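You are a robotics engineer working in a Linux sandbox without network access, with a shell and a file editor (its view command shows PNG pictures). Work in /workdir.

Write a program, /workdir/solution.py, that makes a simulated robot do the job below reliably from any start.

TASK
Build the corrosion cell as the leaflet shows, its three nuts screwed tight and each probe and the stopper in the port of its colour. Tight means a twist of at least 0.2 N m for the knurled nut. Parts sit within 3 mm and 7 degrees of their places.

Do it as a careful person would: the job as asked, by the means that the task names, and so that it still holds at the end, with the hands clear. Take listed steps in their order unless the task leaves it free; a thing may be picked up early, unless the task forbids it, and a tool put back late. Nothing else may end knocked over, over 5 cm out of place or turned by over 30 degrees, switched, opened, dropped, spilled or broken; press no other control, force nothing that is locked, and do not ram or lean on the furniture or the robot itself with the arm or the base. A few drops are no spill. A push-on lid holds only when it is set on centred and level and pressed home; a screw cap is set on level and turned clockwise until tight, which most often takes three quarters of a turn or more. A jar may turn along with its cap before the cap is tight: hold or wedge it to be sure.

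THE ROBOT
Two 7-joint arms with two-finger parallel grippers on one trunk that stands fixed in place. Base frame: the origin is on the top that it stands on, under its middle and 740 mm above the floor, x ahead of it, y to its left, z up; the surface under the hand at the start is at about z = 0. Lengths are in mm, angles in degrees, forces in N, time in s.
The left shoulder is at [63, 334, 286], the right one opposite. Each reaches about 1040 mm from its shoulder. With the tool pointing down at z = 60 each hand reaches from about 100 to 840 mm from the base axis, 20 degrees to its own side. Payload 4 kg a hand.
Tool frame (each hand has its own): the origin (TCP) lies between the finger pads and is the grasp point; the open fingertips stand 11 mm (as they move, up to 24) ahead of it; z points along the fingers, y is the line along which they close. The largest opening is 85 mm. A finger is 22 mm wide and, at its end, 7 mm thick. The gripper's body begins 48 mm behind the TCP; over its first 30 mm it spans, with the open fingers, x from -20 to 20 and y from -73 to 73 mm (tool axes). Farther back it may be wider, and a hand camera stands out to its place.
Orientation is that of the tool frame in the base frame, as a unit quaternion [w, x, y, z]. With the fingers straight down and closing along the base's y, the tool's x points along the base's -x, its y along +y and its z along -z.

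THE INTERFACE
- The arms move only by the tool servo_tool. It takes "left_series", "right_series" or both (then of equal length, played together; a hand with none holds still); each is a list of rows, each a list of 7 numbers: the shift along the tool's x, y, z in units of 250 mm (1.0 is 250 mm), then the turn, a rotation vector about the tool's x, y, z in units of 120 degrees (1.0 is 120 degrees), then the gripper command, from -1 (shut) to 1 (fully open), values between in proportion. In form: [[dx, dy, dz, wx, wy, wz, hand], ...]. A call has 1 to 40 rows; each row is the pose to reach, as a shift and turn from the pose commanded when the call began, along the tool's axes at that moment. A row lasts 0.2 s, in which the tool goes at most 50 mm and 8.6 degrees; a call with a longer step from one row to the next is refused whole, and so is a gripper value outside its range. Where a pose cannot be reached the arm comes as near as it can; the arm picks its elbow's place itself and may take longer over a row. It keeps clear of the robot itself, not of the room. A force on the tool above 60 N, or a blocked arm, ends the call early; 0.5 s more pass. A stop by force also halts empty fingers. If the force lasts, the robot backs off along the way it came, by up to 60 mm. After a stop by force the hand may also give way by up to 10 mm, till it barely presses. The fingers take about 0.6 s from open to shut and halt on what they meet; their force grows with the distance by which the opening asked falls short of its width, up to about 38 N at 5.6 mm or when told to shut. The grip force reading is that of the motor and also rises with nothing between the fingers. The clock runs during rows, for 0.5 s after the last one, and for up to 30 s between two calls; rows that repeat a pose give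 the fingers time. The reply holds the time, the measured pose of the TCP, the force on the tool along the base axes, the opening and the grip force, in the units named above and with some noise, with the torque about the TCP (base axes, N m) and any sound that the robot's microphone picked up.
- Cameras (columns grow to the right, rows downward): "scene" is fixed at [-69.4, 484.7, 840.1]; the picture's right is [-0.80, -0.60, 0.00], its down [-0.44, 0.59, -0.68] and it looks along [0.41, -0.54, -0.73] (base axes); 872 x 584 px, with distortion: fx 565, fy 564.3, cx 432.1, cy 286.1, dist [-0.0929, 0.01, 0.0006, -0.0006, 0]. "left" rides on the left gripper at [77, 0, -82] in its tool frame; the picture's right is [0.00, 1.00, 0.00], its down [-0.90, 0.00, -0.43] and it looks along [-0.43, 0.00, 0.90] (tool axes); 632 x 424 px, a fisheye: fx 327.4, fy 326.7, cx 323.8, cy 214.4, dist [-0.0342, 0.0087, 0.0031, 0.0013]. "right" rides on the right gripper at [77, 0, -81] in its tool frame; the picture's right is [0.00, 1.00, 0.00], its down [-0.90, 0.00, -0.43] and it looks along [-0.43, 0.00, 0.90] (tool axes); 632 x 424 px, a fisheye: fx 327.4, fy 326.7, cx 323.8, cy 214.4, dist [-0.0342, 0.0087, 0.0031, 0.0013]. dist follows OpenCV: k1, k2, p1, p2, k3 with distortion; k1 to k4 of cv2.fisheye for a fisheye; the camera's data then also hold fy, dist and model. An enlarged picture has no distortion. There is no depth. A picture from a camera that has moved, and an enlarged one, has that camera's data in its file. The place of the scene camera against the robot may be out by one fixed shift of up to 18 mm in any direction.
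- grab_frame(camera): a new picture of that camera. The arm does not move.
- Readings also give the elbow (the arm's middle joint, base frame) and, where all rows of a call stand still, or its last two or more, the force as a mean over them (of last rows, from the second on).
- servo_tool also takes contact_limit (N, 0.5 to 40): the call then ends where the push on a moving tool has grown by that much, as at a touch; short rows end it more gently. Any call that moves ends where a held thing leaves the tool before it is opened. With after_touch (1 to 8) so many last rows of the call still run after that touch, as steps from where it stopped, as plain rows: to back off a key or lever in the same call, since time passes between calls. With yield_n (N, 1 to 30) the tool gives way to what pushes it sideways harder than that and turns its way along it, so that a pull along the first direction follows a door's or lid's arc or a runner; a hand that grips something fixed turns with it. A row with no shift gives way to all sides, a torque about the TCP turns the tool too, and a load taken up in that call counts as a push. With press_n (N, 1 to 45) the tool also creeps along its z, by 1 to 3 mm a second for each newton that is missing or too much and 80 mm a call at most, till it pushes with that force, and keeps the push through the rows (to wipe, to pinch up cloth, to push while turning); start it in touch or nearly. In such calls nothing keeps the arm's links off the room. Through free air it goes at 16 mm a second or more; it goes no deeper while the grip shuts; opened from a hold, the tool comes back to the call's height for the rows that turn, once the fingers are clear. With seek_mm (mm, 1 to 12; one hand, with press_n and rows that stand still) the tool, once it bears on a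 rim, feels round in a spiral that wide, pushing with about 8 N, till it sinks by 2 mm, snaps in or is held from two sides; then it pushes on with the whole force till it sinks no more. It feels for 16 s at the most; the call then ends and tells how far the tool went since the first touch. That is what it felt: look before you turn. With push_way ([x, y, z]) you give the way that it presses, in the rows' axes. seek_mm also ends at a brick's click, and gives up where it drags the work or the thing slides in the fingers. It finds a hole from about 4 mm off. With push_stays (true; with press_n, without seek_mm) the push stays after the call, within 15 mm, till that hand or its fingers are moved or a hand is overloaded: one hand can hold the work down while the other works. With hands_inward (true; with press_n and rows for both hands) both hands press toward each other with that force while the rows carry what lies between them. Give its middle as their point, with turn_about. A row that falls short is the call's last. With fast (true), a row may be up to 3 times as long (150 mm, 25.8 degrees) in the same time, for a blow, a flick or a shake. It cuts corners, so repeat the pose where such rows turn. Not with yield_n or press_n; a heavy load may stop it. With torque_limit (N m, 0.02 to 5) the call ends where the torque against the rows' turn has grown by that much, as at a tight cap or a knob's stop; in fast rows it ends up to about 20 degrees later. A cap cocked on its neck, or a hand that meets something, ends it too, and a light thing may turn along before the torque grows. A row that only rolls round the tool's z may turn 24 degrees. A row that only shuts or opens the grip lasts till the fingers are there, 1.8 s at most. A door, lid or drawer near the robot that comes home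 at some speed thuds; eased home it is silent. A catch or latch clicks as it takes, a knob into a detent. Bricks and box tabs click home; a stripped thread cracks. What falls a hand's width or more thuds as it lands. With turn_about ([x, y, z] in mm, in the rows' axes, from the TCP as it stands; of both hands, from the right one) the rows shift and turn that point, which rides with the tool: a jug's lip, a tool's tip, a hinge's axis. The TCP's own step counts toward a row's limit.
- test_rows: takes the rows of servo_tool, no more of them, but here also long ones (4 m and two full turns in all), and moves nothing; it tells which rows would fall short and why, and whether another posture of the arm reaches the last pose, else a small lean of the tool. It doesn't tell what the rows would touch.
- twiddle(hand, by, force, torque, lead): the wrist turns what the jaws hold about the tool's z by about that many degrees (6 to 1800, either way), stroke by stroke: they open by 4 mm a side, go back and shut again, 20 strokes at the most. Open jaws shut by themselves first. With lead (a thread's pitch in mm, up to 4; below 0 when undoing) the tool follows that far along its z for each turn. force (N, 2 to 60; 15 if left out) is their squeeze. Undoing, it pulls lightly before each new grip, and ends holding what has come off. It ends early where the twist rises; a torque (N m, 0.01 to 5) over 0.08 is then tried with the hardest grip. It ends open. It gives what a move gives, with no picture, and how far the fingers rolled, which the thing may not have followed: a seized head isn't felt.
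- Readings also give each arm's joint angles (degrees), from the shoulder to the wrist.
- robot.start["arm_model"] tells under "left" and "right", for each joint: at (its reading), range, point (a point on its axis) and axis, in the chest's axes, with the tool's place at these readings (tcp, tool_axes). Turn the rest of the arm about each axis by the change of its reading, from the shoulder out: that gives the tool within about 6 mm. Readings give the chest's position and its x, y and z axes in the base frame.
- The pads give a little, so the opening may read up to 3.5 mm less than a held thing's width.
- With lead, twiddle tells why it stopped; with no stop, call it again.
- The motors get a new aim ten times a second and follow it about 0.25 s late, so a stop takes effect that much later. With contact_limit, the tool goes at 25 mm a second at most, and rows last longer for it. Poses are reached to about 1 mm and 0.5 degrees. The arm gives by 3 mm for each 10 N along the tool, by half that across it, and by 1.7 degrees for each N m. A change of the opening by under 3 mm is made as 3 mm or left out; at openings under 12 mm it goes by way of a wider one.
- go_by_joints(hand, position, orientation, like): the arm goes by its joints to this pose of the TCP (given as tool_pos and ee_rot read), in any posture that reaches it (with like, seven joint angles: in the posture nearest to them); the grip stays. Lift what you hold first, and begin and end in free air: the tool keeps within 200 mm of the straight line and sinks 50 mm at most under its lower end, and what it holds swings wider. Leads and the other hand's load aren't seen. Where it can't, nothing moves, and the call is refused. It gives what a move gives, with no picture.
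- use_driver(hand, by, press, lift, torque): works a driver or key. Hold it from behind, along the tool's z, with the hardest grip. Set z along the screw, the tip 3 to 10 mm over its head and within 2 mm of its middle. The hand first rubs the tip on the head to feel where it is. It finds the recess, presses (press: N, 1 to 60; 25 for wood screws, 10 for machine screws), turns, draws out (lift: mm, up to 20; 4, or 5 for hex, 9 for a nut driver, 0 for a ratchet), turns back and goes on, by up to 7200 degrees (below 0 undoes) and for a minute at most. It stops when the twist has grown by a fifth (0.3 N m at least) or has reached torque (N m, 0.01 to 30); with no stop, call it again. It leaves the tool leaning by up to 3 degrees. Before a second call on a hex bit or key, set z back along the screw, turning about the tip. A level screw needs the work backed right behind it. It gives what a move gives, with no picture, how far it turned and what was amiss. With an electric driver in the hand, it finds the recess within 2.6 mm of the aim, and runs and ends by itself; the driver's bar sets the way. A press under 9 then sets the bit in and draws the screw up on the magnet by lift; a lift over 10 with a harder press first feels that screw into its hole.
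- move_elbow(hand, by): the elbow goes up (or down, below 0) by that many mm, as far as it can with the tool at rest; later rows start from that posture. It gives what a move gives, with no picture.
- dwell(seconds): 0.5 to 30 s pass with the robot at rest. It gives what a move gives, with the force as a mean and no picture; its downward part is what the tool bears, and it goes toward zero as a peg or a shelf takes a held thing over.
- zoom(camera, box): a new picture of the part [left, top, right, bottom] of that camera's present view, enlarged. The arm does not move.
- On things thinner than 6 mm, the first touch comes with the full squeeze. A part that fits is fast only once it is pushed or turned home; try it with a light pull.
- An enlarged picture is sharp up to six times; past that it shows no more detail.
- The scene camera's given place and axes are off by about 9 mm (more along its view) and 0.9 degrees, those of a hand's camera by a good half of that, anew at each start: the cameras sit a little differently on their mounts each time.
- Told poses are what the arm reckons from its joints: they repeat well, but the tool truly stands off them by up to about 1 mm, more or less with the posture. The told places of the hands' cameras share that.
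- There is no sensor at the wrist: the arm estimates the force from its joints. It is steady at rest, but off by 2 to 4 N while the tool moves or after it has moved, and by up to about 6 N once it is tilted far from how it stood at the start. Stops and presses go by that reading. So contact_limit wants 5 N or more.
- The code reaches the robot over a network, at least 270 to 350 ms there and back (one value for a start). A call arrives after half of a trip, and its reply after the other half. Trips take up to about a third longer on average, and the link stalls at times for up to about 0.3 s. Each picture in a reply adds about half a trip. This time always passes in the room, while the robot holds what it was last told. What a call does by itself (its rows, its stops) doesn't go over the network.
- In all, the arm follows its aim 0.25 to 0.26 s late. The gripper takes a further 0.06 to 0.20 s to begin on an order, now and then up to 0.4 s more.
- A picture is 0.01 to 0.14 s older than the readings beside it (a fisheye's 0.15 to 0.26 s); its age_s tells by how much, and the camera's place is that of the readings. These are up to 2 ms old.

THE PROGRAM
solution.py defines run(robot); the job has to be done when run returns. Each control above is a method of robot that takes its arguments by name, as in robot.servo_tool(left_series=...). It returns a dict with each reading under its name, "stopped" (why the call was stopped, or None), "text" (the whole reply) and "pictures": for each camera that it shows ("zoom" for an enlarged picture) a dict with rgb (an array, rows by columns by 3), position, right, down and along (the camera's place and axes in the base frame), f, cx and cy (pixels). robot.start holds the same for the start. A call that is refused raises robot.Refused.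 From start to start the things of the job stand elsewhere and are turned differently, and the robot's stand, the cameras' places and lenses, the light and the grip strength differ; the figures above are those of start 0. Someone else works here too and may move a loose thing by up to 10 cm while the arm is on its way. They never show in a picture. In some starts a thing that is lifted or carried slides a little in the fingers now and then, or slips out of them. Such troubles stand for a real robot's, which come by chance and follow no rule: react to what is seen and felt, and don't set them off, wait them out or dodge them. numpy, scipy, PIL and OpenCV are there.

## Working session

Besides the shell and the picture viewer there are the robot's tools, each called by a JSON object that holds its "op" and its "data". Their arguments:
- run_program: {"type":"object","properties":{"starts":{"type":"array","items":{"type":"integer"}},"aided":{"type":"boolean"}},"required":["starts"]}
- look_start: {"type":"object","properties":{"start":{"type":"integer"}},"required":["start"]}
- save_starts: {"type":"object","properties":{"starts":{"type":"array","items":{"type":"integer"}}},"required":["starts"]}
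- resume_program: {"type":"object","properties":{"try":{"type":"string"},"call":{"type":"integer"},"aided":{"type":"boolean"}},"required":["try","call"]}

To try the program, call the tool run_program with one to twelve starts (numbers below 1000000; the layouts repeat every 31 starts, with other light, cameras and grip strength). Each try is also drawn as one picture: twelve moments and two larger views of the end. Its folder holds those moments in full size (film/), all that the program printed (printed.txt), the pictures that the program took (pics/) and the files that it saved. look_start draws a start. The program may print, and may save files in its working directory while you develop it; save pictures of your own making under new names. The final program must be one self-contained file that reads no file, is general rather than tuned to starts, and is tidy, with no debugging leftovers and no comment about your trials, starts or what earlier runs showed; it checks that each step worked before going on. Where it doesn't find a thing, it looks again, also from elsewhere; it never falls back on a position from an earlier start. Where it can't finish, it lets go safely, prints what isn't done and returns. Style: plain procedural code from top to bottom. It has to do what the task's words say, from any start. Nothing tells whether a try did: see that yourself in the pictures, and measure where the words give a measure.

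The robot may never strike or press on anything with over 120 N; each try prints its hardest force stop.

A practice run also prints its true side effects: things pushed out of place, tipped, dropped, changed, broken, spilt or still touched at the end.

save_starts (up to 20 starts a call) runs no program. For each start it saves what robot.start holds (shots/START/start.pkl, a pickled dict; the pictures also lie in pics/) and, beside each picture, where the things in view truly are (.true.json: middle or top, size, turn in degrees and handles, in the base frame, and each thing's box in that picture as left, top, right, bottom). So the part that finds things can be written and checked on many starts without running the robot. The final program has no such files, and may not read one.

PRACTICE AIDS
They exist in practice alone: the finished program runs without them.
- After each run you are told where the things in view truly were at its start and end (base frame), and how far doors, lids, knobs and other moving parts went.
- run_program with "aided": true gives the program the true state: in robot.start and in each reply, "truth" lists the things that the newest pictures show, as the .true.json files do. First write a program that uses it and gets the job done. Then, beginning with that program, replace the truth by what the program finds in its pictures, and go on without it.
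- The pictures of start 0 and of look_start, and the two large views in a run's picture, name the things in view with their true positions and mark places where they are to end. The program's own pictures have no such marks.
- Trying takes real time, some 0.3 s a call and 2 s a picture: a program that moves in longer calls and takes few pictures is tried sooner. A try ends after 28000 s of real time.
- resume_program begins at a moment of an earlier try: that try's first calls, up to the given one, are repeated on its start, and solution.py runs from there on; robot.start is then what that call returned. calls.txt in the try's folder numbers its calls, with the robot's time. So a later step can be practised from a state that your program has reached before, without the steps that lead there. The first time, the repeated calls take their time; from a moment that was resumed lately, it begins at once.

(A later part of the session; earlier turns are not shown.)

```bash
cd /workdir && cat src/p2_plan.py
```

```text
# ---------------------------------------------------------------- choosing grips that reach and touch nothing

def beads(points, radius=0.0):
    points = np.asarray(points, float)
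    return np.column_stack([points, np.full(len(points), radius)])


def body(thing):
    """A thing's upper surface, as beads: rows of x, y, z and radius."""
    if thing.kind == "base":
        side = np.linspace(-PLATE_HALF, PLATE_HALF, 15)
        studs = [STUD_RADIUS * spoke(a) + z * UP for a in STUD_BEARINGS for z in np.arange(STUD_TOP - 3, 14, -6)]
        parts = [beads(grid(side, side, [PLATE_TOP])), beads(circle(58.5, 22, 60), 3), beads(studs, 3)]
    elif thing.kind == "holder":
        x, y = HOLDER_HALF
        parts = [beads(grid(np.linspace(-x, x, 21), np.linspace(-y, y, 15), [HOLDER_TOP])),
                 beads(grid(np.linspace(-x, x, 15), [-y, y], [20, 40, 60, 80])),
                 beads(grid([-x, x], np.linspace(-y, y, 11), [20, 40, 60, 80])),
                 beads(grid(np.linspace(-x, x, 21), [-y - 4, y + 4], [4]))]
    elif thing.kind == "leaflet":
        panel = grid(np.linspace(-LEAFLET_HALF, LEAFLET_HALF, 29), np.linspace(0, LEAFLET_DEPTH, 23), [0])
        parts = [beads(panel + np.outer(panel[:, 1], UP) * LEAFLET_TOP / LEAFLET_DEPTH, 6)]
    elif thing.kind == "lid":
        rim = lid_rim(LID_THICKNESS, 60)
        parts = [beads(rim), beads(rim * [0.6, 0.6, 1]), beads(circle(BOSS_RADIUS, SHAPES["lid"].height, 12))]
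    else:
        shape = SHAPES[thing.kind]
        top = shape.height + (8 if thing.kind == "probe" else 0)
        parts = [beads(circle(shape.radius, z, int(shape.radius) + 4)) for z in np.arange(top, 0, -20)]
    rows = np.vstack(parts)
    return np.column_stack([on(thing, rows[:, :3]), rows[:, 3]])


def robot_body():
    """The trunk between the arms, and the arms' own columns."""
    pole = np.linspace([0, 0, 105], [-180, 0, 800], 50)
    plate = grid(np.linspace(-118, 76, 21), np.linspace(-32, 32, 7), [88, 112])
    parts = [beads(pole, 21), beads(plate, 3), beads(grid([0], [0], np.arange(0, 70, 10)), 54)]
    for x, y, z in SHOULDER.values():
        parts += [beads(grid([x], [y], np.arange(0, z, 15)), 51), beads([[x, y, z]], 76)]
    return np.vstack(parts)


def obstacles(without=()):
    return np.vstack([robot_body()] + [body(thing) for name, thing in state.things.items() if name not in without])


def hand_boxes(width):
    """The hand in its own frame, as the low and high corners of boxes."""
    half, tip = width / 2, fingertip(width)
    span = 64 + width / 8
    return np.array([
        [[-11, half, tip - 45], [11, half + 13, tip]],
        [[-11, -half - 13, tip - 45], [11, -half, tip]],
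        [[-19, 0.7 * half, -60], [19, half + 33, tip - 41]],
        [[-19, -half - 33, -60], [19, -0.7 * half, tip - 41]],
        [[-20, -span, -100], [20, span, -55]],
        [[-38, -42, -330], [38, 42, -82]],
        [[-54, -20, -118], [-30, 20, -82]],
        [[30, -16, -125], [104, 16, -78]],
        [[30, -50, -165], [82, 50, -138]],
    ], float)


def room(boxes, p, R, rows):
    """The least distance from boxes that ride on the tool to these beads, up to 40 mm."""
    local = (rows[:, :3] - p) @ R
    low, high = boxes[:, 0].min(0), boxes[:, 1].max(0)
    near = (np.abs(local - (low + high) / 2) < (high - low) / 2 + rows[:, 3:] + 40).all(1)
    outside = np.maximum(np.maximum(boxes[:, :1] - local[near], local[near] - boxes[:, 1:]), 0)
    return (np.linalg.norm(outside, axis=2) - rows[near, 3]).min(initial=40.0)


def lowest_points(boxes, p, R):
    return p[2] + np.minimum(boxes[:, 0] * R[2], boxes[:, 1] * R[2]).sum(1)


def clears_table(p, R):
    """Whether all of the hand but the fingers stays well above the table."""
    return lowest_points(hand_boxes(40)[2:], p, R).min() > 18


def clearance(p, R, width, way, rows):
    """The least distance from the hand to these beads as it comes down, and then along way to the pose."""
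    boxes = hand_boxes(width)
    rows = rows[rows[:, 2] + rows[:, 3] > lowest_points(boxes, p, R).min() - 1]
    offsets = [back * way for back in (0, 35, 80, HOVER)] + [HOVER * way + up * UP for up in (70, 150)]
    return min(room(boxes, p + offset, R, rows) for offset in offsets)


def strain(hand, p, R):
    """How awkward a pose is for the arm; infinite where it is out of reach."""
    distance = np.linalg.norm(wrist_of(hand, p, R))
    if not 262 < distance < 700:
        return math.inf
    joints, twist = posture(hand, p, R), twist_of(hand, p, R)
    swing_angle, _, _, _, roll, bend, spin = np.abs(joints)
    if joints[5] < -15:  # The wrist gets there by rolling round, not by bending back.
        roll, spin = 180 - roll, 180 - spin
    if swing_angle > 150 or bend > 110 or roll > 135 or abs(twist) > 165:
        return math.inf
    twist_when_upright = twist + wrap(bearing(wrist_of(hand, p, R)) - bearing(p - SHOULDER[hand]))
    near_limits = 2 * max(0, spin - 140, abs(twist) - 150, abs(twist_when_upright) - 150) + max(0, bend - 95)
    return (spin / 60) ** 2 + (roll / 40) ** 2 + near_limits + max(0, 310 - distance, distance - 630) / 5


def pose_cost(hand, p, R, width, way, rows):
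    cost = strain(hand, p, R)
    if math.isinf(cost):
        return cost
    least = clearance(p, R, width, way, rows)
    return math.inf if least < 3 else cost + 60 / least


def new_grip(kind, lean=0.0, tip=0.0, side=1, skew=0):
    """A way to hold a thing. tip: the change of lean on the way; side: of the tube's axis; skew: of the pads to a lying thing's axis."""
    width = np.abs(spoke(skew)) @ [SHAPES[kind].width, SHAPES[kind].height, 0]
    return SimpleNamespace(lean=lean, tip=tip, side=side, skew=skew, width=float(width))


def grip_pose(thing, heading, grip):
    """Where the tool stands when it holds a thing, the pads clear of what it rests on now and after the tip."""
    shape, R, axis = SHAPES[thing.kind], tool_axes(heading, grip.lean), thing.axes[:, 2]
    gap = 3.0 if thing.kind == "disc" and grip.lean else shape.gap
    pad = np.array([11 * R[:, 0], 8 * R[:, 2]])
    if grip.skew:
        pinch = middle_of(thing) - (shape.radius - 12) * R[:, 2]
    else:
        pinch = thing.at + grip.side * shape.wall * R[:, 1] + (gap + np.abs(pad @ axis).sum()) * axis
    for up in (UP, R @ tool_axes(heading, grip.lean + grip.tip)[2]):
        pinch = pinch + max(0.0, underside(thing, up) + 2.5 + np.abs(pad @ up).sum() - pinch @ up) * up
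    return pinch - (fingertip(grip.width) - 8) * R[:, 2], R


def way_in(kind, R):
    """Probes are approached and left straight from above, everything else along the fingers."""
    return UP if kind == "probe" else -R[:, 2]


def snags(thing, way, rows):
    """Whether a thing that is drawn off along a slanting way runs into these beads."""
    shape = SHAPES[thing.kind]
    local = (rows[:, :3] - middle_of(thing) - np.outer([30, 60, 90, HOVER], way)[:, None]) @ thing.axes
    inside = (np.hypot(local[..., 0], local[..., 1]) - shape.radius < rows[:, 3] + 3) & (np.abs(local[..., 2]) - shape.height / 2 < rows[:, 3] + 3)
    return way[2] < 0.999 and inside.any()


def pose_costs(hand, thing, poses, width, rows):
    """What speaks against each of these poses of a hand at a thing."""
    p, R = poses[0]
    rows = rows[np.hypot(*(rows[:, :2] - p[:2]).T) < 260 + 2 * SHAPES[thing.kind].wall + 450 * math.hypot(*R[:2, 2])]
    costs = np.array([pose_cost(hand, p, R, min(width, 85), way_in(thing.kind, R), rows) for p, R in poses])
    return np.array([cost + 40 * (cost < math.inf and snags(thing, way_in(thing.kind, R), rows)) for cost, (_, R) in zip(costs, poses)])


def facings(thing):
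    """The headings at which the pads can close across a thing, each set with the thing's tilt toward them."""
    if lie_of(thing) != 90:
        return [(HEADINGS, lie_of(thing))]
    azimuth, tilt = np.array([bearing(thing.axes[:, 2])]), tilt_of(thing)
    return [(azimuth, tilt), (azimuth + 180, -tilt)]


def grips(thing, goal, leans):
    """The ways to take a thing and have it lie as at goal, the plainest first: cost, grip, first and last headings."""
    kind, shape, options = thing.kind, SHAPES[thing.kind], []
    for (firsts, before), (lasts, after), lean in itertools.product(facings(thing), facings(goal), leans):
        tip = wrap(after - before)
        cost = max(abs(lean), abs(lean + tip)) + max(0, tip) / 3 * (kind == "probe")
        if abs(tip) < 120 and abs(wrap(lean - before)) <= shape.slant:
            options += [(cost, new_grip(kind, lean, tip, side), firsts, lasts) for side in ((1, -1) if shape.wall else (1,))]
        if lie_of(thing) == lie_of(goal) == 90 and abs(tip) < 20 and lean in LEANS:
            options += [(abs(lean) + (20 if skew == 90 else 60), new_grip(kind, lean, skew=skew), firsts + skew, lasts + skew)
                        for skew in SKEWS.get(kind, (90, 30, -30, 60, -60))]
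    return sorted(options, key=lambda option: option[0])


def plan_carry(thing, goal, leans, shunned=()):
    """The cheapest way for one hand to take a thing and set it down at goal, or None."""
    rows, keyed = obstacles([thing.name]), goal.seat and thing.kind == "lid"
    best = None
    for askew, grip, firsts, lasts in grips(thing, goal, leans):
        if cost_of(best) < askew + 12:
            break
        lasts = lasts + (wrap(yaw_of(goal) - yaw_of(thing)) if keyed else 0.0)
        p, R = grip_pose(thing, firsts[0], grip)
        hold, last = (thing.at - p) @ R, tool_axes(lasts[0], grip.lean + grip.tip)
        if not (clears_table(p, R) and clears_table(goal.at - last @ hold, last)):
            continue
        taking = [grip_pose(thing, heading, grip) for heading in firsts]
        for hand in HANDS:
            take = pose_costs(hand, thing, taking, grip.width + 20, rows)
            for earlier in shunned:
                if (earlier.hand, earlier.lean) == (hand, grip.lean):
                    take[np.abs(wrap(firsts - earlier.take)) < 25] += 15
            if np.isinf(take).all():
                continue
            leaving = [(goal.at - R @ hold, R) for R in [tool_axes(heading, grip.lean + grip.tip) for heading in lasts]]
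            leave = pose_costs(hand, goal, leaving, grip.width + 12, rows)
            i = np.argmin(take + leave if keyed else take)
            j = i if keyed else np.argmin(leave)
            if askew + take[i] + leave[j] < cost_of(best):
                best = SimpleNamespace(**vars(grip), hand=hand, take=firsts[i], leave=lasts[j], goal=goal, cost=askew + take[i] + leave[j])
    return best


def cost_of(plan):
    return plan.cost if plan else math.inf


def as_goal(thing, seat=False):
    """A goal is the thing as it is to end. Its entry is how far it goes into something on the way there."""
    entry = ENTRY[thing.kind] if seat and thing.kind in ENTRY else 0.0 if lie_of(thing) else rod_of(thing.name)
    return SimpleNamespace(**{**vars(thing), "entry": entry, "seat": seat})


def resting_goals(name, lie=0):
    """Ways to put a thing down on the bare table so that it can be taken again, the roomiest places first."""
    rows, shape = obstacles([name]), SHAPES[state.things[name].kind]
    rows = rows[rows[:, 2] - rows[:, 3] < 200]
    radius = math.hypot(shape.radius, shape.height / 2 + rod_of(name)) if lie == 90 else shape.radius
    places = []
    for at in grid(np.arange(130, 521, 20), np.arange(-400, 401, 20), [0]):
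        free = (np.hypot(*(rows[:, :2] - at[:2]).T) - rows[:, 3]).min() - radius
        on_table = (state.table @ [at[0], at[1], 1]).max() < -radius
        reach = [apart(at, SHOULDER[hand]) for hand in HANDS]
        if free > 15 and on_table and max(reach) < 660 and min(reach) > 200:
            places.append((min(free, 90) - 0.1 * abs(min(reach) - 400), at))
    chosen = []
    for _, at in sorted(places, key=lambda place: -place[0]):
        if all(apart(at, other) > 50 for other in chosen):
            chosen.append(at)
    return [as_goal(laid(name, at, lie, yaw)) for at in chosen[:8] for yaw in (range(0, 360, 45) if lie == 90 else [0])]


def plan_righting(thing, seat, shunned):
    """Plans the next step for a thing that has fallen over: to upright, or to lie where it can be set upright."""
    uprights = [seat] if thing.kind == "probe" else resting_goals(thing.name)[:3]

    def to_upright(start, shunned=()):
        return min([plan_carry(start, goal, TIPPING_LEANS, shunned) for goal in uprights], key=cost_of, default=None)

    best = to_upright(thing, shunned)
    least = cost_of(best)
    for k, goal in enumerate(resting_goals(thing.name, 90) if lie_of(thing) else ()):
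        if least < 100 + 2 * k:
            break
        first = plan_carry(thing, goal, TIPPING_LEANS, shunned)
        onward = min(cost_of(first and to_upright(goal)), 110 if lie_of(thing) == 180 else math.inf)  # Lying, it can still be turned.
        cost = max(cost_of(first), onward) + 25
        if cost < least:
            best, least = first, cost
    if not best and lie_of(thing) == 180:
        best = min([plan_carry(thing, goal, LEANS, shunned) for goal in resting_goals(thing.name, 180)[:2]], key=cost_of, default=None)
    return best


def plan_move(name, seat, shunned):
    """Plans the way to the seat; where no upright grip does it, the way to a resting place on the table."""
    thing = state.things[name]
    if name == "tube" and lie_of(thing) == 90:  # Its two ends are alike.
        plans = [(plan_righting(end, seat, shunned), end) for end in (thing, upended(thing))]
        best, state.things[name] = min(plans, key=lambda pair: cost_of(pair[0]) + 100 * bool(pair[0] and lie_of(pair[0].goal)))
        return best
    if tilt_of(thing) > 4:
        return plan_righting(thing, seat, shunned)
    if thing.kind == "probe":
        return plan_carry(thing, seat, LEANS[:7], shunned)
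    best = plan_carry(thing, seat, (0,), shunned)
    least = cost_of(best)
    for goal in resting_goals(name) if least > 35 else ():
        goal.axes = thing.axes
        onward = plan_carry(goal, seat, (0,))
        first = plan_carry(thing, goal, LEANS, shunned) if cost_of(onward) + 15 < least else None
        if first and max(first.cost - abs(first.lean), onward.cost) + 15 < least:
            best, least = first, max(first.cost - abs(first.lean), onward.cost) + 15
        if least < 45 and not best.goal.seat:
            break
    return best


def plan_stance(name):
    """The hand, the middle heading and the sweep to either side with which a nut on its stud can be turned."""
    grip = new_grip("nut")
    poses, rows = [grip_pose(state.things[name], heading, grip) for heading in HEADINGS], obstacles([name])
    costs = {hand: pose_costs(hand, state.things[name], poses, grip.width + 16, rows) for hand in HANDS}
    options = []
    for hand in HANDS:
        for tens in (9, 7, 5, 3):
            worst = ndimage.maximum_filter1d(costs[hand], 2 * tens + 1, mode="wrap")
            options.append((worst.min() + 4 * (9 - tens), hand, HEADINGS[np.argmin(worst)], 10.0 * tens))
    cost, hand, heading, sweep = min(options)
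    if math.isinf(cost):
        raise Unfinished(f"no hand can turn the {name}")
    return SimpleNamespace(**vars(grip), hand=hand, heading=heading, sweep=sweep)


def overflown(poses, rows):
    """At how many of these poses the tool stands over one of these beads."""
    return sum((np.hypot(*(rows[:, :2] - p[:2]).T) - rows[:, 3]).min() < 35 for p, _ in poses)


def route(hand, first, last, bow=0.0):
    """Poses from one pose to another at its height. The wrist goes straight, but for a bow and the arm's own column."""
    wrists = [wrist_of(hand, *pose) for pose in (first, last)]
    (a0, a1), (r0, r1) = [bearing(wrist) for wrist in wrists], [math.hypot(*wrist[:2]) for wrist in wrists]
    t0, t1 = [twist_of(hand, *pose) for pose in (first, last)]
    lean0, lean1 = [turn(UP, -heading_of(R)) @ R for _, R in (first, last)]
    span, poses = (a1 - a0) / 180, [first]
    for s in np.linspace(0.125, 1, 8):
        chord = max(np.sinc(span), 0.0) / (np.sinc(span * (1 - s)) * (1 - s) / r0 + np.sinc(span * s) * s / r1)
        radius = r1 if s == 1 else max(chord + bow * math.sin(math.pi * s), min(r0, r1, 230))
        azimuth = a0 + s * (a1 - a0)
        R = turn(UP, azimuth + t0 + s * (t1 - t0)) @ turn(rotvec(lean1 @ lean0.T), s) @ lean0
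        p = level_with(SHOULDER[hand] + radius * spoke(azimuth) + WRIST_TO_TCP * R[:, 2], first[0][2])
        poses += steps(poses[-1], within_reach(hand, p, R), 36)
    return poses[1:]
```

```bash
cd /workdir && cat src/p3_camera.py
```

```text
# ---------------------------------------------------------------- the hand cameras

def mount(view, correction):
    """Sets a view's camera pose from the tool's pose and a correction of the mount (a shift and a turn)."""
    view.eye = view.p + view.R @ (CAMERA_PLACE + correction[:3])
    view.axes = view.R @ turn(correction[3:6], 1) @ CAMERA_AXES


def make_view(hand, picture, p, width):
    axes = Rotation.from_matrix(np.array([picture["right"], picture["down"], picture["along"]]).T).as_matrix()
    view = SimpleNamespace(hand=hand, picture=picture, p=np.array(p, float), R=axes @ CAMERA_AXES.T, width=width)
    view.rgb = cv2.GaussianBlur(picture["rgb"].astype(np.float32), (0, 0), 0.7)
    mount(view, state.mounts[hand])
    return view


def look(hand):
    ask("dwell", seconds=0.5)
    picture = ask("grab_frame", camera=hand)["pictures"][hand]
    return make_view(hand, picture, tool_pose(hand)[0], opening(hand))


def project(view, points):
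    """Pixels of points in the base frame, by the fisheye model."""
    picture, v = view.picture, (points - view.eye) @ view.axes
    r = np.maximum(np.hypot(v[..., 0], v[..., 1]), 1e-9)
    angle = np.arctan2(r, v[..., 2])
    scale = angle * np.polyval([*picture["dist"][::-1], 1.0], angle ** 2) / r
    return v[..., :2] * scale[..., None] * [picture["f"], picture["fy"]] + [picture["cx"] - 0.5, picture["cy"] - 0.5]


def sample(image, pixels):
    """Values of an image at a two-dimensional array of pixels."""
    return cv2.remap(image, pixels.astype(np.float32), None, cv2.INTER_LINEAR, borderMode=cv2.BORDER_REPLICATE)


def in_frame(view, pixels):
    rows, columns = view.rgb.shape[:2]
    middle = np.array([columns, rows]) / 2
    return (np.abs(pixels - middle) < middle - 4).all(-1) & (np.linalg.norm(pixels - middle, axis=-1) < 1.03 * view.picture["f"])


def solids(thing):
    """The opaque convex pieces of a thing, each as its corners."""
    if thing.kind == "base":
        pieces = [grid([-PLATE_HALF, PLATE_HALF], [-PLATE_HALF, PLATE_HALF], [0, PLATE_TOP])]
        pieces += [STUD_RADIUS * spoke(a) + drum(3.5, PLATE_TOP, STUD_TOP, 6) for a in STUD_BEARINGS]
    elif thing.kind == "holder":
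        pieces = [grid(*np.outer(HOLDER_HALF, [-1, 1]), [0, HOLDER_TOP])]
    elif thing.kind == "leaflet":
        ends = [-LEAFLET_HALF, LEAFLET_HALF]
        pieces = [np.vstack([grid(ends, [0], [0]), grid(ends, [LEAFLET_DEPTH], [0, LEAFLET_TOP])])]
    elif thing.kind == "lid":
        pieces = [np.vstack([lid_rim(z, 24) for z in (0, LID_THICKNESS)]), drum(BOSS_RADIUS, LID_THICKNESS, SHAPES["lid"].height, 12)]
    else:
        pieces = [] if thing.kind == "tube" else [drum(SHAPES[thing.kind].radius + 0.5, 0, SHAPES[thing.kind].height, 12)]
    return [on(thing, piece) for piece in pieces]


def hand_solids(view):
    margin = 1.5 if state.calibrated[view.hand] else 9.0
    return [view.p + grid(*zip(low - margin, high + margin)) @ view.R.T for low, high in hand_boxes(view.width)[:5]]


def robot_solids():
    pieces = [drum(48, 0, 60, 10), grid([-118, 74], [-30, 30], [85, 110]),
              np.vstack([circle(19, 105, 8), circle(19, 800, 8) - [180, 0, 0]])]
    return pieces + [drum(50, 0, 335, 10) + shoulder * [1, 1, 0] for shoulder in SHOULDER.values()]


def hidden(points, eye, pieces):
    """Which points lie behind one of these convex pieces, seen from the eye."""
    result = np.zeros(len(points), bool)
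    rays = eye - points
    lengths = np.linalg.norm(rays, axis=1)
    for corners in pieces:
        middle = corners.mean(0)
        off_ray = np.linalg.norm(np.cross(eye - middle, rays), axis=1) / lengths
        near = np.flatnonzero(~result & (off_ray < np.linalg.norm(corners - middle, axis=1).max()))
        if len(near):
            planes = np.unique(ConvexHull(corners).equations.round(6), axis=0)
            rate = rays[near] @ planes[:, :3].T + 1e-12
            crossing = -(points[near] @ planes[:, :3].T + planes[:, 3]) / rate
            enters = np.maximum(np.where(rate < 0, crossing, -np.inf).max(1), 1.5 / lengths[near])
            result[near] = enters < np.minimum(np.where(rate > 0, crossing, np.inf).min(1), 1.0)
    return result


def known_solids(without):
    return [piece for name, thing in state.things.items() if name != without for piece in solids(thing)]


def visible(view, points, without=None):
    """Which points a view shows, with the hand, the robot and all known things but one in the way."""
    pieces = hand_solids(view) + robot_solids() + known_solids(without)
    return in_frame(view, project(view, points)) & ~hidden(points, view.eye, pieces)


# ---------------------------------------------------------------- fitting a thing's edges to a picture

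def ring_edge(radius, z, middle=(0.0, 0.0, 0.0)):
    """Edges are rows of a point and the edge's direction there."""
    count = int(np.clip(3 * radius, 16, 90))
    angles = np.arange(count) * 360.0 / count
    return np.hstack([radius * spoke(angles) + z * UP + middle, spoke(angles + 90)])


def line_edge(a, b, count):
    a, b = np.asarray(a, float), np.asarray(b, float)
    return np.hstack([a + np.outer((np.arange(count) + 0.5) / count, b - a), np.tile((b - a) / np.linalg.norm(b - a), (count, 1))])


def loop_edge(corners, count):
    return np.vstack([line_edge(a, b, count) for a, b in zip(corners, np.roll(corners, -1, axis=0))])


def facing(edge, eye):
    """The part of an anticlockwise level outline whose wall is turned to the eye."""
    return edge[(np.cross(edge[:, 3:], UP) * (eye - edge[:, :3])).sum(1) > 0]


def flank_edges(radius, low, high, eye):
    """The two lines along which an upright cylinder curves out of sight."""
    distance = math.hypot(eye[0], eye[1])
    if distance < 1.3 * radius:
        return []
    feet = radius * spoke(bearing(eye) + np.array([-1, 1]) * math.degrees(math.acos(radius / distance)))
    return [line_edge(foot + low * UP, foot + high * UP, int(np.clip((high - low) / 3, 3, 14))) for foot in feet]


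def drum_edges(radius, low, high, eye):
    """The flanks and the two rims that an upright cylinder shows to an eye."""
    top, foot = ring_edge(radius, high), ring_edge(radius, low)
    return flank_edges(radius, low, high, eye) + [top if eye[2] > high else facing(top, eye), foot if eye[2] < low else facing(foot, eye)]


def round_outline(thing, eye):
    """The edges of a disc, a cap, a nut or a probe. A hub or a rod shows only where it has fallen over."""
    kind, radius, height = thing.kind, SHAPES[thing.kind].radius, SHAPES[thing.kind].height
    if thing.in_port:
        return drum_edges(radius, height - 9, height, eye)[:-1]
    head = (radius, HUB_HEIGHT if kind == "nut" else 0.0, height)
    edges = drum_edges(*head, eye)
    if kind in ("nut", "probe") and lie_of(thing):
        stem = (HUB_RADIUS, 0.0, HUB_HEIGHT) if kind == "nut" else (ROD_RADIUS, -rod_of(thing.name), 0.0)
        pairs = (np.vstack(edges), stem), (np.vstack(drum_edges(*stem, eye)), head)
        edges = [rows[~hidden(rows[:, :3], eye, [drum(*other, 16)])] for rows, other in pairs]
    if kind in BORES and eye[2] > height:
        edges += [ring_edge(BORES[kind], height)]
    if kind in BORES and eye[2] < -0.7 * math.hypot(eye[0], eye[1]):
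        edges += [ring_edge(*ring) for ring in RECESSES[kind]]
    return edges


def outline(thing, eye):
    """The edges that a thing shows to an eye, both in the thing's own frame."""
    square = np.array([[-1, -1, 0], [1, -1, 0], [1, 1, 0], [-1, 1, 0]], float)
    if thing.kind == "base":
        rim = loop_edge(square * PLATE_HALF, 30)
        edges = [rim + [0, 0, PLATE_TOP, 0, 0, 0], facing(rim, eye), ring_edge(RING_RADIUS, RING_TOP)]
    elif thing.kind == "holder":
        edges = [loop_edge(square * [*HOLDER_HALF, 0] + HOLDER_TOP * UP, 25)]
    elif thing.kind == "leaflet":
        edges = [loop_edge(np.array([[-LEAFLET_HALF, 0, 0], [LEAFLET_HALF, 0, 0], [LEAFLET_HALF, LEAFLET_DEPTH, LEAFLET_TOP],
                                     [-LEAFLET_HALF, LEAFLET_DEPTH, LEAFLET_TOP]]), 40)]
    elif thing.kind == "lid":
        radius = SHAPES["lid"].radius
        half = math.sqrt(radius ** 2 - LID_FLAT ** 2)
        rim = ring_edge(radius, LID_THICKNESS)
        rim = np.vstack([rim[rim[:, 1] > -LID_FLAT], line_edge([-half, -LID_FLAT, LID_THICKNESS], [half, -LID_FLAT, LID_THICKNESS], 18)])
        edges = [rim, ring_edge(PAINT_RADIUS, SHAPES["lid"].height)]
        edges += [ring_edge(PAINT_RADIUS, LID_THICKNESS, PORT_RADIUS * spoke(port)) for _, _, port in PROBES.values() if port]
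        edges += [ring_edge(STUD_HOLE, LID_THICKNESS, STUD_RADIUS * spoke(stud)) for stud in STUD_BEARINGS]
        edges = [edge + [0, 0, PAINT_RISE, 0, 0, 0] for edge in edges]
    elif thing.kind == "tube":
        outer, height = SHAPES["tube"].radius, SHAPES["tube"].height
        edges = [ring_edge(radius, z) for radius in (outer, TUBE_BORE) for z in (0, height)] + flank_edges(outer, 0, height, eye)
    else:
        edges = round_outline(thing, eye)
    return np.vstack(edges)


def edge_profiles(view, points, directions, reach):
    """Across each edge point, the picture's change of colour per pixel, in half-pixel steps out to reach."""
    pixels = project(view, points)
    along = project(view, points + 0.5 * directions) - pixels
    along /= np.maximum(np.linalg.norm(along, axis=1, keepdims=True), 1e-9)
    across = along[:, ::-1] * [1, -1]
    steps = np.arange(-2 * reach - 1, 2 * reach + 2) / 2
    places = pixels[:, None] + steps[:, None] * across[:, None]
    colours = sum(sample(view.rgb, places + k * along[:, None]) for k in (-1.5, 0, 1.5)) / 3
    change = np.linalg.norm(colours[:, 2:] - colours[:, :-2], axis=2)
    return pixels, across, ndimage.gaussian_filter1d(change, 1.0, axis=1)


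def sureness(change):
    return change ** 2 / (change ** 2 + 5.0 ** 2)


def find_edges(view, points, directions):
    """The picture's edge next to each edge point: its pixel, its normal and how sure it is."""
    pixels, across, change = edge_profiles(view, points, directions, 3)
    before, here, after = change[:, :-2], change[:, 1:-1], change[:, 2:]
    steps = np.arange(-5, 6) / 2
    merit = np.where((here > before) & (here >= after), here / (1 + (steps / 1.5) ** 2), 0)
    best = np.arange(len(points)), merit.argmax(1)
    bend = np.minimum(before[best] - 2 * here[best] + after[best], -1e-6)
    offset = steps[best[1]] + np.clip(0.25 * (before[best] - after[best]) / bend, -0.25, 0.25)
    return pixels + offset[:, None] * across, across, sureness(here[best]) * (merit[best] > 0)


def nudged(thing, freedoms, amounts, pivot):
    """A copy of a thing, shifted and turned about the pivot by these amounts of its freedoms."""
    twist = amounts @ np.array([freedom.way for freedom in freedoms])
    R, result = turn(twist[3:], 1), copy_of(thing)
    result.at, result.axes = pivot + R @ (thing.at - pivot) + twist[:3], R @ thing.axes
    return result


def shift(way, search, spread=50.0):
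    """A freedom of a fit: how far to search along it, and how far the thing is expected to stray."""
    return SimpleNamespace(way=np.r_[way, 0, 0, 0], search=search, spread=spread)


def swivel(axis, search, spread=50.0):
    return SimpleNamespace(way=np.r_[0, 0, 0, axis], search=search, spread=spread)


def seen_edges(thing, view):
    """The edges of a thing that a view can show, in the thing's frame, and their share of all its edges."""
    edges = outline(thing, thing.axes.T @ (view.eye - thing.at))
    points = on(thing, edges[:, :3])
    shown = visible(view, points, thing.name)
    if thing.kind in ("base", "lid"):
        shown &= ~hidden(points, view.eye, solids(thing)[1:])
    return edges[shown], shown.mean()


def fit_edges(thing, views, freedoms, pivot=None):
    """Moves a copy of a thing along its freedoms until its edges lie on those in the pictures.

    The copy's support is the share of its visible edges that the pictures bear out; its count tells how many are visible.
    """
    pivot = thing.at if pivot is None else pivot
    seen = [(view, *seen_edges(thing, view)) for view in views]
    seen = [(view, edges) for view, edges, share in seen if share > 0.15]
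    amounts, unit = np.zeros(len(freedoms)), np.eye(len(freedoms))
    if not seen:
        return SimpleNamespace(**{**vars(thing), "support": 0.0, "count": 0})

    def pixels_at(trial):
        moved = nudged(thing, freedoms, trial, pivot)
        return np.vstack([project(view, on(moved, edges[:, :3])) for view, edges in seen])

    def slopes_at(trial, across):
        return np.stack([((pixels_at(trial + 0.1 * e) - pixels_at(trial)) * across).sum(1) * 10 for e in unit], 1)

    def gather(function, trial, *extra):
        moved = nudged(thing, freedoms, trial, pivot)
        found = [function(view, on(moved, edges[:, :3]), edges[:, 3:] @ moved.axes.T, *extra) for view, edges in seen]
        return [np.concatenate(column) for column in zip(*found)]

    search, spread = np.array([[freedom.search, freedom.spread] for freedom in freedoms], float).T
    slopes = slopes_at(amounts, gather(edge_profiles, amounts, 1)[1])
    reach = int(min((np.abs(slopes) @ search).max(), 60)) + 2
    change = gather(edge_profiles, amounts, reach)[2]
    merit = np.sqrt(np.maximum(change - ndimage.uniform_filter1d(change, 21, axis=1), 0).clip(0, 25))
    counts = np.clip(np.ceil(search * np.abs(slopes).max(0)), 0, (12, 12, 12, 8, 4, 2, 2)[np.count_nonzero(search)]).astype(int)
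    merit = ndimage.gaussian_filter1d(merit, max(0.5, (search * np.abs(slopes).max(0) / np.maximum(counts, 1)).max()), axis=1)
    trials = np.stack(np.meshgrid(*[np.arange(-n, n + 1) * s / max(n, 1) for s, n in zip(search, counts)]), -1).reshape(-1, len(freedoms))
    columns = np.rint(2 * (trials @ slopes.T + reach)).astype(int).clip(0, 4 * reach)
    scores = merit[np.arange(len(merit)), columns].mean(1)
    amounts = trials[np.argmax(scores * np.exp(-0.02 * ((trials / spread) ** 2).sum(1)))]
    for _ in range(4):
        found, across, sure = gather(find_edges, amounts)
        for _ in range(2):
            miss, slopes = ((found - pixels_at(amounts)) * across).sum(1), slopes_at(amounts, across)
            weights = sure / (1 + (miss / 0.6) ** 2) * 40 / len(miss)
            normal = slopes.T @ (weights[:, None] * slopes) + np.diag(spread ** -2)
            amounts = amounts + np.linalg.solve(normal, slopes.T @ (weights * miss) - amounts / spread ** 2)
    result = nudged(thing, freedoms, amounts, pivot)
    result.support, result.count = float((sure * (np.abs(miss) < 1.0)).mean()), len(miss)
    return result


def sliding(thing, search, search_turn=4.0):
    """The freedoms of a thing on a level surface."""
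    keyed = thing.kind in ("lid", *FIXTURES) or lie_of(thing) == 90
    return [shift([1, 0, 0], search), shift([0, 1, 0], search)] + [swivel(UP, search_turn, search_turn + 1)] * keyed


def fit_mount(hand, views):
    """Finds how the camera truly sits on a hand, from its views of the base, and tells whether they agree."""
    base = state.things["base"]
    freedoms, spread = sliding(base, 0), np.array([6, 6, 6, 0.6, 0.6, 0.6])
    fits = [fit_edges(fit_edges(base, [view], sliding(base, 20) + [shift(UP, 0, 8)]), [view],
                      sliding(base, 3, 1) + [shift(UP, 6, 8)]) for view in views]
    pairs = [(view, fit) for view, fit in zip(views, fits) if fit.support > 0.4]
    if len(pairs) < 4:
        return False
    x = np.r_[state.mounts[hand], 0, 0, 0]
    for _ in range(3):
        matches = []
        for view, fit in pairs:
            edges = seen_edges(fit, view)[0]
            matches.append((view, edges[:, :3], *find_edges(view, on(fit, edges[:, :3]), edges[:, 3:] @ fit.axes.T)))

        def misses(trial):
            moved, rows = nudged(base, freedoms, trial[6:], base.at), [trial[:6] / spread]
            for view, points, found, across, sure in matches:
                mount(view, trial[:6])
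                rows.append(sure * ((found - project(view, on(moved, points))) * across).sum(1))
            return np.concatenate(rows)

        x = least_squares(misses, least_squares(misses, x, loss="soft_l1").x, loss="cauchy", f_scale=0.6).x
        miss = np.median(np.abs(misses(x)))
        pairs = [(view, nudged(base, freedoms, x[6:], base.at)) for view, _ in pairs]
    if miss > 0.6:
        return False
    state.mounts[hand], state.calibrated[hand], state.things["base"] = x[:6], True, pairs[0][1]
    note("mount", hand, miss, len(pairs), x)
    return True
```

```bash
cd /workdir && cat src/p4_find.py
```

```text
# ---------------------------------------------------------------- finding things by their colours

def tones(view):
    """The picture as log brightness and two log colour ratios, each against the table's."""
    if not hasattr(view, "tones"):
        rgb = cv2.GaussianBlur(view.rgb, (0, 0), 0.8) + 1
        raw = np.log(np.dstack([rgb.mean(2), rgb[..., 0] / rgb[..., 1], rgb[..., 2] / rgb[..., 1]]))
        places = grid(np.arange(60, 480, 12), np.arange(-380, 440, 12), [0])
        places = places[visible(view, places)]
        if len(places) > 150 or view.hand not in state.table_tone:
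            state.table_tone[view.hand] = np.median(sample(raw, project(view, places)[None])[0], axis=0)
        view.tones = raw - state.table_tone[view.hand]
    return view.tones


def likeness(view, colour):
    """How well each pixel matches a colour, from 0 to 1. The mirror disc has no colour of its own, only an edge."""
    tone = tones(view)
    if colour == "edge":
        slope = np.hypot(*np.gradient(tone[..., 0]))
        return slope ** 2 / (slope ** 2 + 0.02 ** 2)
    middle, spread = np.array(COLOURS[colour], np.float32)
    return np.exp(-0.5 * (((tone - middle) / spread) ** 2).sum(2))


def band(inner, outer, z):
    return np.vstack([circle(radius, z, int(3 * radius) + 6) for radius in np.linspace(inner, outer, 4)])


def paint_of(thing):
    return PROBES[thing.name][0] if thing.kind == "probe" else PAINTS[thing.kind]


def template(thing):
    """Where a thing shows a colour (weight above 0) and where it does not: a list of colour, level points, weight."""
    kind = thing.kind
    side = np.linspace(-1, 1, 30)
    plate, rim = grid(side, side, [0]), np.vstack([grid(side, [-1, 1], [0]), grid([-1, 1], side, [0])])
    if kind == "base":
        word = grid(np.arange(-24, 25, 2), [-76, -74, -72], [PLATE_TOP])
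        return [("plate", 80 * plate + PLATE_TOP * UP, 0.7), ("plate", 96 * rim + PLATE_TOP * UP, -0.7),
                ("plate", word, -0.15), ("brass", circle(23, RING_TOP, 60), 0.5)]
    if kind == "holder":
        top = np.array([*HOLDER_HALF, 0])
        return [("grey", 0.9 * top * plate + HOLDER_TOP * UP, 0.6), ("grey", (top + 25) * rim + HOLDER_TOP * UP, -0.6),
                ("edge", top * rim + HOLDER_TOP * UP, 0.8), ("edge", (top - 9) * rim + HOLDER_TOP * UP, -0.8)]
    if kind == "leaflet":
        slope, across = np.array([0, LEAFLET_DEPTH / LEAFLET_TOP, 1]), grid(np.arange(-200, 201, 5), [0], [0])
        beside = grid([-240, -230, -220, 220, 230, 240], [0], [0])
        layers = [("cream", across - [0, 15, 0], -0.3), ("cream", across + (LEAFLET_TOP + 20) * slope, -0.2)]
        for z in (10, LEAFLET_TOP / 2, LEAFLET_TOP - 10):
            layers += [("cream", across + z * slope, 0.4), ("cream", beside + z * slope, -0.2)]
        return layers
    if kind == "lid":
        ports = [(paint, PORT_RADIUS * spoke(port) + band(7, 11, LID_THICKNESS), 0.1) for paint, _, port in PROBES.values() if port]
        return ports + [("white", band(52, 64, LID_THICKNESS), 0.6), ("white", band(92, 100, LID_THICKNESS), -0.6)]
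    shape, colour = SHAPES[kind], paint_of(thing)
    if lie_of(thing) == 90:
        inner, outer = min(shape.radius, shape.height / 2), math.hypot(shape.radius, shape.height / 2)
        return [(colour, band(1, 0.8 * (outer if kind == "disc" else inner), shape.radius), 1.0), (colour, band(outer + 6, outer + 13, shape.radius), -1.0)]
    if kind == "tube":
        return [(colour, band(48, 56, 40), 1.2), (colour, band(85, 100, 40), -0.6), (colour, band(2, 20, 40), -0.6)]
    if kind == "disc":
        return [(colour, circle(shape.radius, shape.height, 60), 1.3), (colour, band(2, 13, shape.height), -1.0),
                (colour, band(30, 38, shape.height), -0.5)]
    return [(colour, band(BORES.get(kind, 2) + 2, shape.radius - 2, shape.height), 1.0),
            (colour, band(shape.radius + 9, shape.radius + 16, shape.height), -1.0)]


def colour_map(views, colour, z):
    """A plan of the level z: how well each cell matches the colour in the views that show it."""
    cells = grid(MAP_X, MAP_Y, [z]).reshape(len(MAP_X), len(MAP_Y), 3)
    total, weight = np.zeros((2, len(MAP_X), len(MAP_Y)), np.float32)
    for view in views:
        coarse = cells[1::3, 1::3].reshape(-1, 3)
        shown = visible(view, coarse) * (400 / np.linalg.norm(coarse - view.eye, axis=1)) ** 3
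        shown = cv2.resize(shown.reshape(cells[1::3, 1::3].shape[:2]), total.shape[::-1])
        total += shown * sample(likeness(view, colour), project(view, cells))
        weight += shown
    return total / (weight + 0.1)


def candidates(name, views, level=0.0, lie=0):
    """The free places at a level at which the views, laid over each other, look most like that thing."""
    thing = laid(name, level * UP, lie)
    layers, maps = template(thing), {}
    for colour, points, _ in layers:
        if (colour, points[0, 2]) not in maps:
            maps[colour, points[0, 2]] = colour_map(views, colour, level + points[0, 2])
    yaws = {"base": np.arange(0, 360, 6), "lid": np.arange(0, 360, 10), "holder": np.arange(0, 180, 5),
            "leaflet": np.arange(-160, -19, 4)}.get(thing.kind, [0])
    scores = np.zeros((len(yaws), len(MAP_X), len(MAP_Y)), np.float32)
    for score, yaw in zip(scores, yaws):
        for colour, points, weight in layers:
            cells = np.rint((points @ turn(UP, yaw).T)[:, :2] / MAP_STEP).astype(int)
            reach = np.abs(cells).max()
            kernel = np.zeros((2 * reach + 1, 2 * reach + 1), np.float32)
            np.add.at(kernel, tuple((cells + reach).T), weight / len(points))
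            score += cv2.filter2D(maps[colour, points[0, 2]], -1, kernel, borderType=cv2.BORDER_CONSTANT)
    places, found = grid(MAP_X, MAP_Y, [level]), []
    best = scores.max(0).ravel() * is_free(places)
    while len(found) < 4 and best.max() > max(0.15, 0.55 * found[0].score if found else 0):
        i = best.argmax()
        found.append(new_thing(name, places[i], yaws[scores.reshape(len(yaws), -1)[:, i].argmax()]))
        found[-1].score = float(best[i])
        best[np.linalg.norm(places - places[i], axis=1) < (1.8 * SHAPES[thing.kind].radius if thing.kind in SHAPES else 100)] = 0
    return found


def is_free(places):
    """Which places have the table or a known thing under them, and no known thing on them."""
    pieces, sky = known_solids(None), 1e6 * UP
    return ~hidden(places + 8 * UP, sky, pieces) & ((places[:, 2] < 3) | hidden(places - 4 * UP, sky, pieces))


def best_views(thing, views):
    worth = [seen_edges(thing, view)[1] / np.linalg.norm(view.eye - thing.at) for view in views]
    return [views[i] for i in np.argsort(worth)[::-1][:3]]


def locate(name, views):
    """Looks for a thing where it stands before the work, and notes it where the views bear it out best."""
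    fits = []
    for spot in candidates(name, views, HOLDER_TOP if name in PROBES else 0.0):
        nearest = best_views(spot, views)
        fit = fit_edges(fit_edges(spot, nearest, sliding(spot, 10, 5)), nearest, sliding(spot, 2, 1))
        note("candidate", name, fit.at, yaw_of(fit), fit.score, fit.support)
        if fit.support > LEAST_SUPPORT[fit.kind] and is_free(fit.at[None])[0]:
            fits.append(fit)
    if fits:
        state.things[name] = max(fits, key=lambda fit: fit.score * fit.support)


def has_its_colour(thing, view):
    shape, colour = SHAPES[thing.kind], paint_of(thing)
    points = on(thing, circle(max(0.7 * shape.radius, shape.wall), 0.75 * shape.height, 24))
    return colour == "edge" or sample(likeness(view, colour), project(view, points)[None]).mean() > 0.1


def adopt(fit):
    """Notes a fit as the thing's place, if the pictures bear it out."""
    note("fit", fit.name, fit.at, fit.at - state.things[fit.name].at, yaw_of(fit), tilt_of(fit), fit.support)
    if fit.support < LEAST_SUPPORT[fit.kind]:
        return False
    state.things[fit.name].at, state.things[fit.name].axes = fit.at, fit.axes
    return True


def sight(name, view, either_way_up=False):
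    """Measures anew where a resting thing is; tells whether it is still there."""
    thing = state.things[name]
    freedoms = sliding(thing, 8, 2) + [shift(UP, 0, 1.0)] * (thing.kind in ("base", "lid"))
    fit = fit_edges(thing, [view], freedoms)
    if either_way_up and thing.kind in UPENDED_BONUS and lie_of(thing) != 90:
        both = fit, fit_edges(upended(thing), [view], freedoms)
        fit = max(both, key=lambda fit: fit.support + UPENDED_BONUS[fit.kind] * (lie_of(fit) == 180))
    return (thing.kind != "probe" or has_its_colour(fit, view)) and adopt(fit)


def move_cell(before):
    """Takes all that is in the cell along with the one part whose place has just been measured anew."""
    after = state.things[before.name]
    swivelled = after.axes @ before.axes.T
    for part in [state.things[name] for name in state.cell if name != before.name]:
        part.at, part.axes = after.at + swivelled @ (part.at - before.at), swivelled @ part.axes


def sight_cell(view):
    """Measures anew where the cell is, by its lid or else by its base."""
    before = copy_of(state.things["lid" if "lid" in state.cell else "base"])
    seen = sight(before.name, view)
    move_cell(before)
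    return seen


def sight_height(name, view, play=0.3):
    """Measures anew how high a thing is that can only move up and down: on a stud, in a port or between the fingers."""
    thing = state.things[name]
    return adopt(fit_edges(thing, [view], [shift(UP, 12, 5.0), shift([1, 0, 0], play, play), shift([0, 1, 0], play, play)]))


def sight_held(name, view):
    """Measures anew how a thing sits between the fingers. The lid's weight can also swing it."""
    if name != "lid":
        return sight_height(name, view)
    ahead, across = spoke(heading_of(view.R)), view.R[:, 1]
    freedoms = [shift(UP, 12, 8), shift(ahead, 0, 2), shift(across, 0, 1), swivel(across, 8, 4), swivel(ahead, 0, 2), swivel(UP, 8, 4)]
    return adopt(fit_edges(state.things[name], [view], freedoms, pivot=view.p + 20 * view.R[:, 2]))


# ---------------------------------------------------------------- surveying the table

def sweep(radius, twist=0.0):
    """Views of the whole table from high up, three from each hand."""
    views = []
    for hand in HANDS:
        for outward in (-55, -5, 40):
            if travel(hand, *around(hand, outward, radius, 420, twist, lean=-14)):
                note("survey", hand, outward)
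                views.append(look(hand))
    return views


def views_over(hand, at, stations, most=math.inf):
    """Views of a place from stations over it, each a height, a twist of the hand and a shift along the tool's x and y."""
    views, rows = [], obstacles()
    for z, twist, x, y in stations:
        R = tool_axes(bearing(at - SHOULDER[hand]) + twist)
        p, R = within_reach(hand, level_with(at + R @ [x, y, 0], z), R)
        if len(views) < most and clearance(p, R, 85, UP, rows) > 15 and (swing if views and z > 214 else travel)(hand, p, R):
            note("cal", hand, z, twist)
            views.append(look(hand))
    return views


def calibrate(views):
    """Finds the base roughly, and then on it how both cameras sit. Adds the views taken for that."""
    stations = [(330, -90, 0, -70), (330, 0, -70, 0), (330, 90, 40, 70), (215, 120, 0, 30),
                (215, 60, -60, -30), (215, 0, 20, -30), (215, -60, -60, 30), (215, -120, 0, 0)]
    for base in candidates("base", views)[:2]:
        state.things["base"] = base
        for hand in HANDS[::-1]:
            if not state.calibrated[hand]:
                close = views_over(hand, base.at, stations)
                if not fit_mount(hand, close):
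                    break
                views += close
        del state.things["base"]
    for view in views:
        mount(view, state.mounts[view.hand])
    return all(state.calibrated.values())


def locate_all(names, views):
    """Looks for those of these things that are not known; tells whether all are known then."""
    for name in names:
        if name not in state.things:
            locate(name, views)
    return all(name in state.things for name in names)


def survey():
    """Finds the whole kit, looking again from elsewhere for what is missing."""
    names = [*FIXTURES, "lid", "cap", "tube", *NUTS, "disc", *PROBES]
    views = [make_view(hand, state.robot.start["pictures"][hand], tool_pose(hand)[0], opening(hand)) for hand in HANDS]
    for hand in HANDS:
        p, R = state.aim[hand]
        move(hand, level_with(p, max(p[2], 400)), step=40)
    for radius, twist in SWEEPS:
        views += sweep(radius, twist)
        if (all(state.calibrated.values()) or calibrate(views)) and locate_all(names, views):
            feet = [rows[rows[:, 2] < 25] for rows in [robot_body(), *map(body, state.things.values())]]
            state.table = ConvexHull(np.vstack(feet)[:, :2]).equations
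            return
    raise Unfinished("not found: " + ", ".join(name for name in names if name not in state.things))


# ---------------------------------------------------------------- finding what was moved or has fallen

def tumbling(thing):
    """The freedoms of a thing that may rest on anything."""
    tips = [swivel(UP, 0, 5), swivel(thing.axes[:, 1], 12, 15)] if lie_of(thing) == 90 else [swivel(axis, 10, 10) for axis in np.eye(3)[:2]]
    return [shift([1, 0, 0], 0, 5), shift([0, 1, 0], 0, 5), shift(UP, 10, 10), *tips] + [swivel(UP, 0, 5)] * (thing.kind == "lid")


def guesses(spot):
    """The ways in which a thing can rest at a spot: flat, lying, or with one side up on something."""
    lies = SHAPES[spot.kind].lies
    flat = [laid(spot.name, spot.at, lie, yaw=yaw_of(spot)) for lie in lies if lie != 90]
    lying = [laid(spot.name, spot.at, 90, toward) for toward in range(0, 360, 15) if 90 in lies]
    propped = [laid(spot.name, spot.at, abs(lie - 10), toward, yaw_of(spot)) for lie in lies if lie != 90 for toward in range(0, 360, 45)]
    return flat + lying + propped


def fit_fallen(guessed, views):
    """Of these ways for a thing to rest, the one that the views bear out best. One that is not propped up is the likelier."""

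    def evidence(fit):
        level = min(abs(tilt_of(fit) - lie) for lie in (0, 90, 180)) < 0.01
        return (fit.support - LEAST_SUPPORT[fit.kind] * (0.84 if level else 1.0)) * fit.count

    views, floor = best_views(guessed[0], views), underside(guessed[0]) - 1 - SHAPES[guessed[0].kind].radius / 25
    fits = loose = sorted([fit_edges(guess, views, sliding(guess, 10, 8), middle_of(guess)) for guess in guessed], key=evidence)[::-1]
    for most in (5, 2) if len(fits) > 1 else ():
        loose = sorted([fit_edges(fit, views, tumbling(fit), middle_of(fit)) for fit in loose[:most]], key=evidence)[::-1]
        fits = fits + [fit for fit in loose if underside(fit) > floor]
    best = max(fits, key=evidence)
    note("candidate", best.name, guessed[0].at, "best", middle_of(best), tilt_of(best), best.support, best.count)
    return best


def close_views(thing):
    """Views of a thing from close by and from three sides."""
    shape, at, views = SHAPES[thing.kind], middle_of(thing), []
    height = max(170, at[2] + 100 + shape.radius)
    for hand in sorted(HANDS, key=lambda hand: abs(apart(at, SHOULDER[hand]) - 420)):
        if len(views) < 3:
            set_opening(hand, 85)
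            views += views_over(hand, at, [(height, twist, x, 0) for x in (20, 90) for twist in (0, 110, -110, 55, -55)], 3 - len(views))
    return views


def is_genuine(fit, views):
    """Whether a fit has its thing's colour, and is not some known thing. The disc's empty seat looks much like the disc."""
    middle = middle_of(fit)
    if fit.name == "disc" and apart(middle, state.things["base"].at) < 12 and middle[2] < PLATE_TOP + 5:
        return False
    others = [thing for thing in state.things.values() if thing.kind in ("nut", "probe")]
    return all(np.linalg.norm(middle - middle_of(other)) > 15 for other in others) and has_its_colour(fit, best_views(fit, views)[0])


def search(lost, views, tried):
    """Looks for a thing where it was and on all that it can have fallen on; then at the likeliest new spots from close by."""
    levels = [0.0, PLATE_TOP, HOLDER_TOP] + [lid.at[2] + LID_THICKNESS for lid in state.things.values() if lid.kind == "lid"]
    spots = [spot for level in levels for lie in SHAPES[lost.kind].lies[:2] for spot in candidates(lost.name, views, level, lie)]
    options = [(0.6, [lost])]
    for spot in sorted(spots, key=lambda spot: -spot.score):
        if len(options) < 7 and all(np.linalg.norm(spot.at - guessed[0].at) > 8 for _, guessed in options[1:]):
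            options.append((spot.score, guesses(spot)))
    rough = [(fit_fallen(guessed, views), score, guessed) for score, guessed in options if tuple(guessed[0].at) not in tried]
    for fit, _, guessed in sorted(rough, key=lambda option: -option[1] * option[0].support ** 2)[:2]:
        views += close_views(fit)
        fit = fit_fallen(guessed, views)
        tried[tuple(guessed[0].at)] = fit.support * is_genuine(fit, views), fit
        if tried[tuple(guessed[0].at)][0] > 1.35 * LEAST_SUPPORT[fit.kind]:
            break
    return max(tried.values(), key=lambda pair: pair[0])


def find_again(name, hand):
    """Looks for a thing that may not be where it was: first from over that place, then all over the table."""
    note("find_again", name)
    rise(hand)
    set_opening(hand, 85)
    lost, moved, tried, support = state.things.pop(name), [], {}, 0.0
    views = views_over(hand, lost.at, [(330, twist, x, y) for twist, x, y in ((0, -60, 0), (70, -30, 90), (-70, -30, -90))])
    if name == "base":
        moved = [name]
    elif name in PROBES and views and apart(lost.at, state.things["holder"].at) < HOLDER_HALF[0] and not sight("holder", views[0]):
        moved = ["holder"] + [other for other in PROBES if other not in (name, *state.cell)]
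        state.things = {other: thing for other, thing in state.things.items() if other not in moved}
    for more in (None, *SWEEPS):
        views += sweep(*more) if more else []
        if locate_all(moved, views):
            if name in moved:
                return
            support, fit = search(lost, views, tried)
            if support > 1.35 * LEAST_SUPPORT[lost.kind]:
                break
    if support <= LEAST_SUPPORT[lost.kind]:
        raise Unfinished(f"the {name} is nowhere to be seen")
    state.things[name] = fit
    note("found", name, fit.at, fit.axes[:, 2], fit.support)
```

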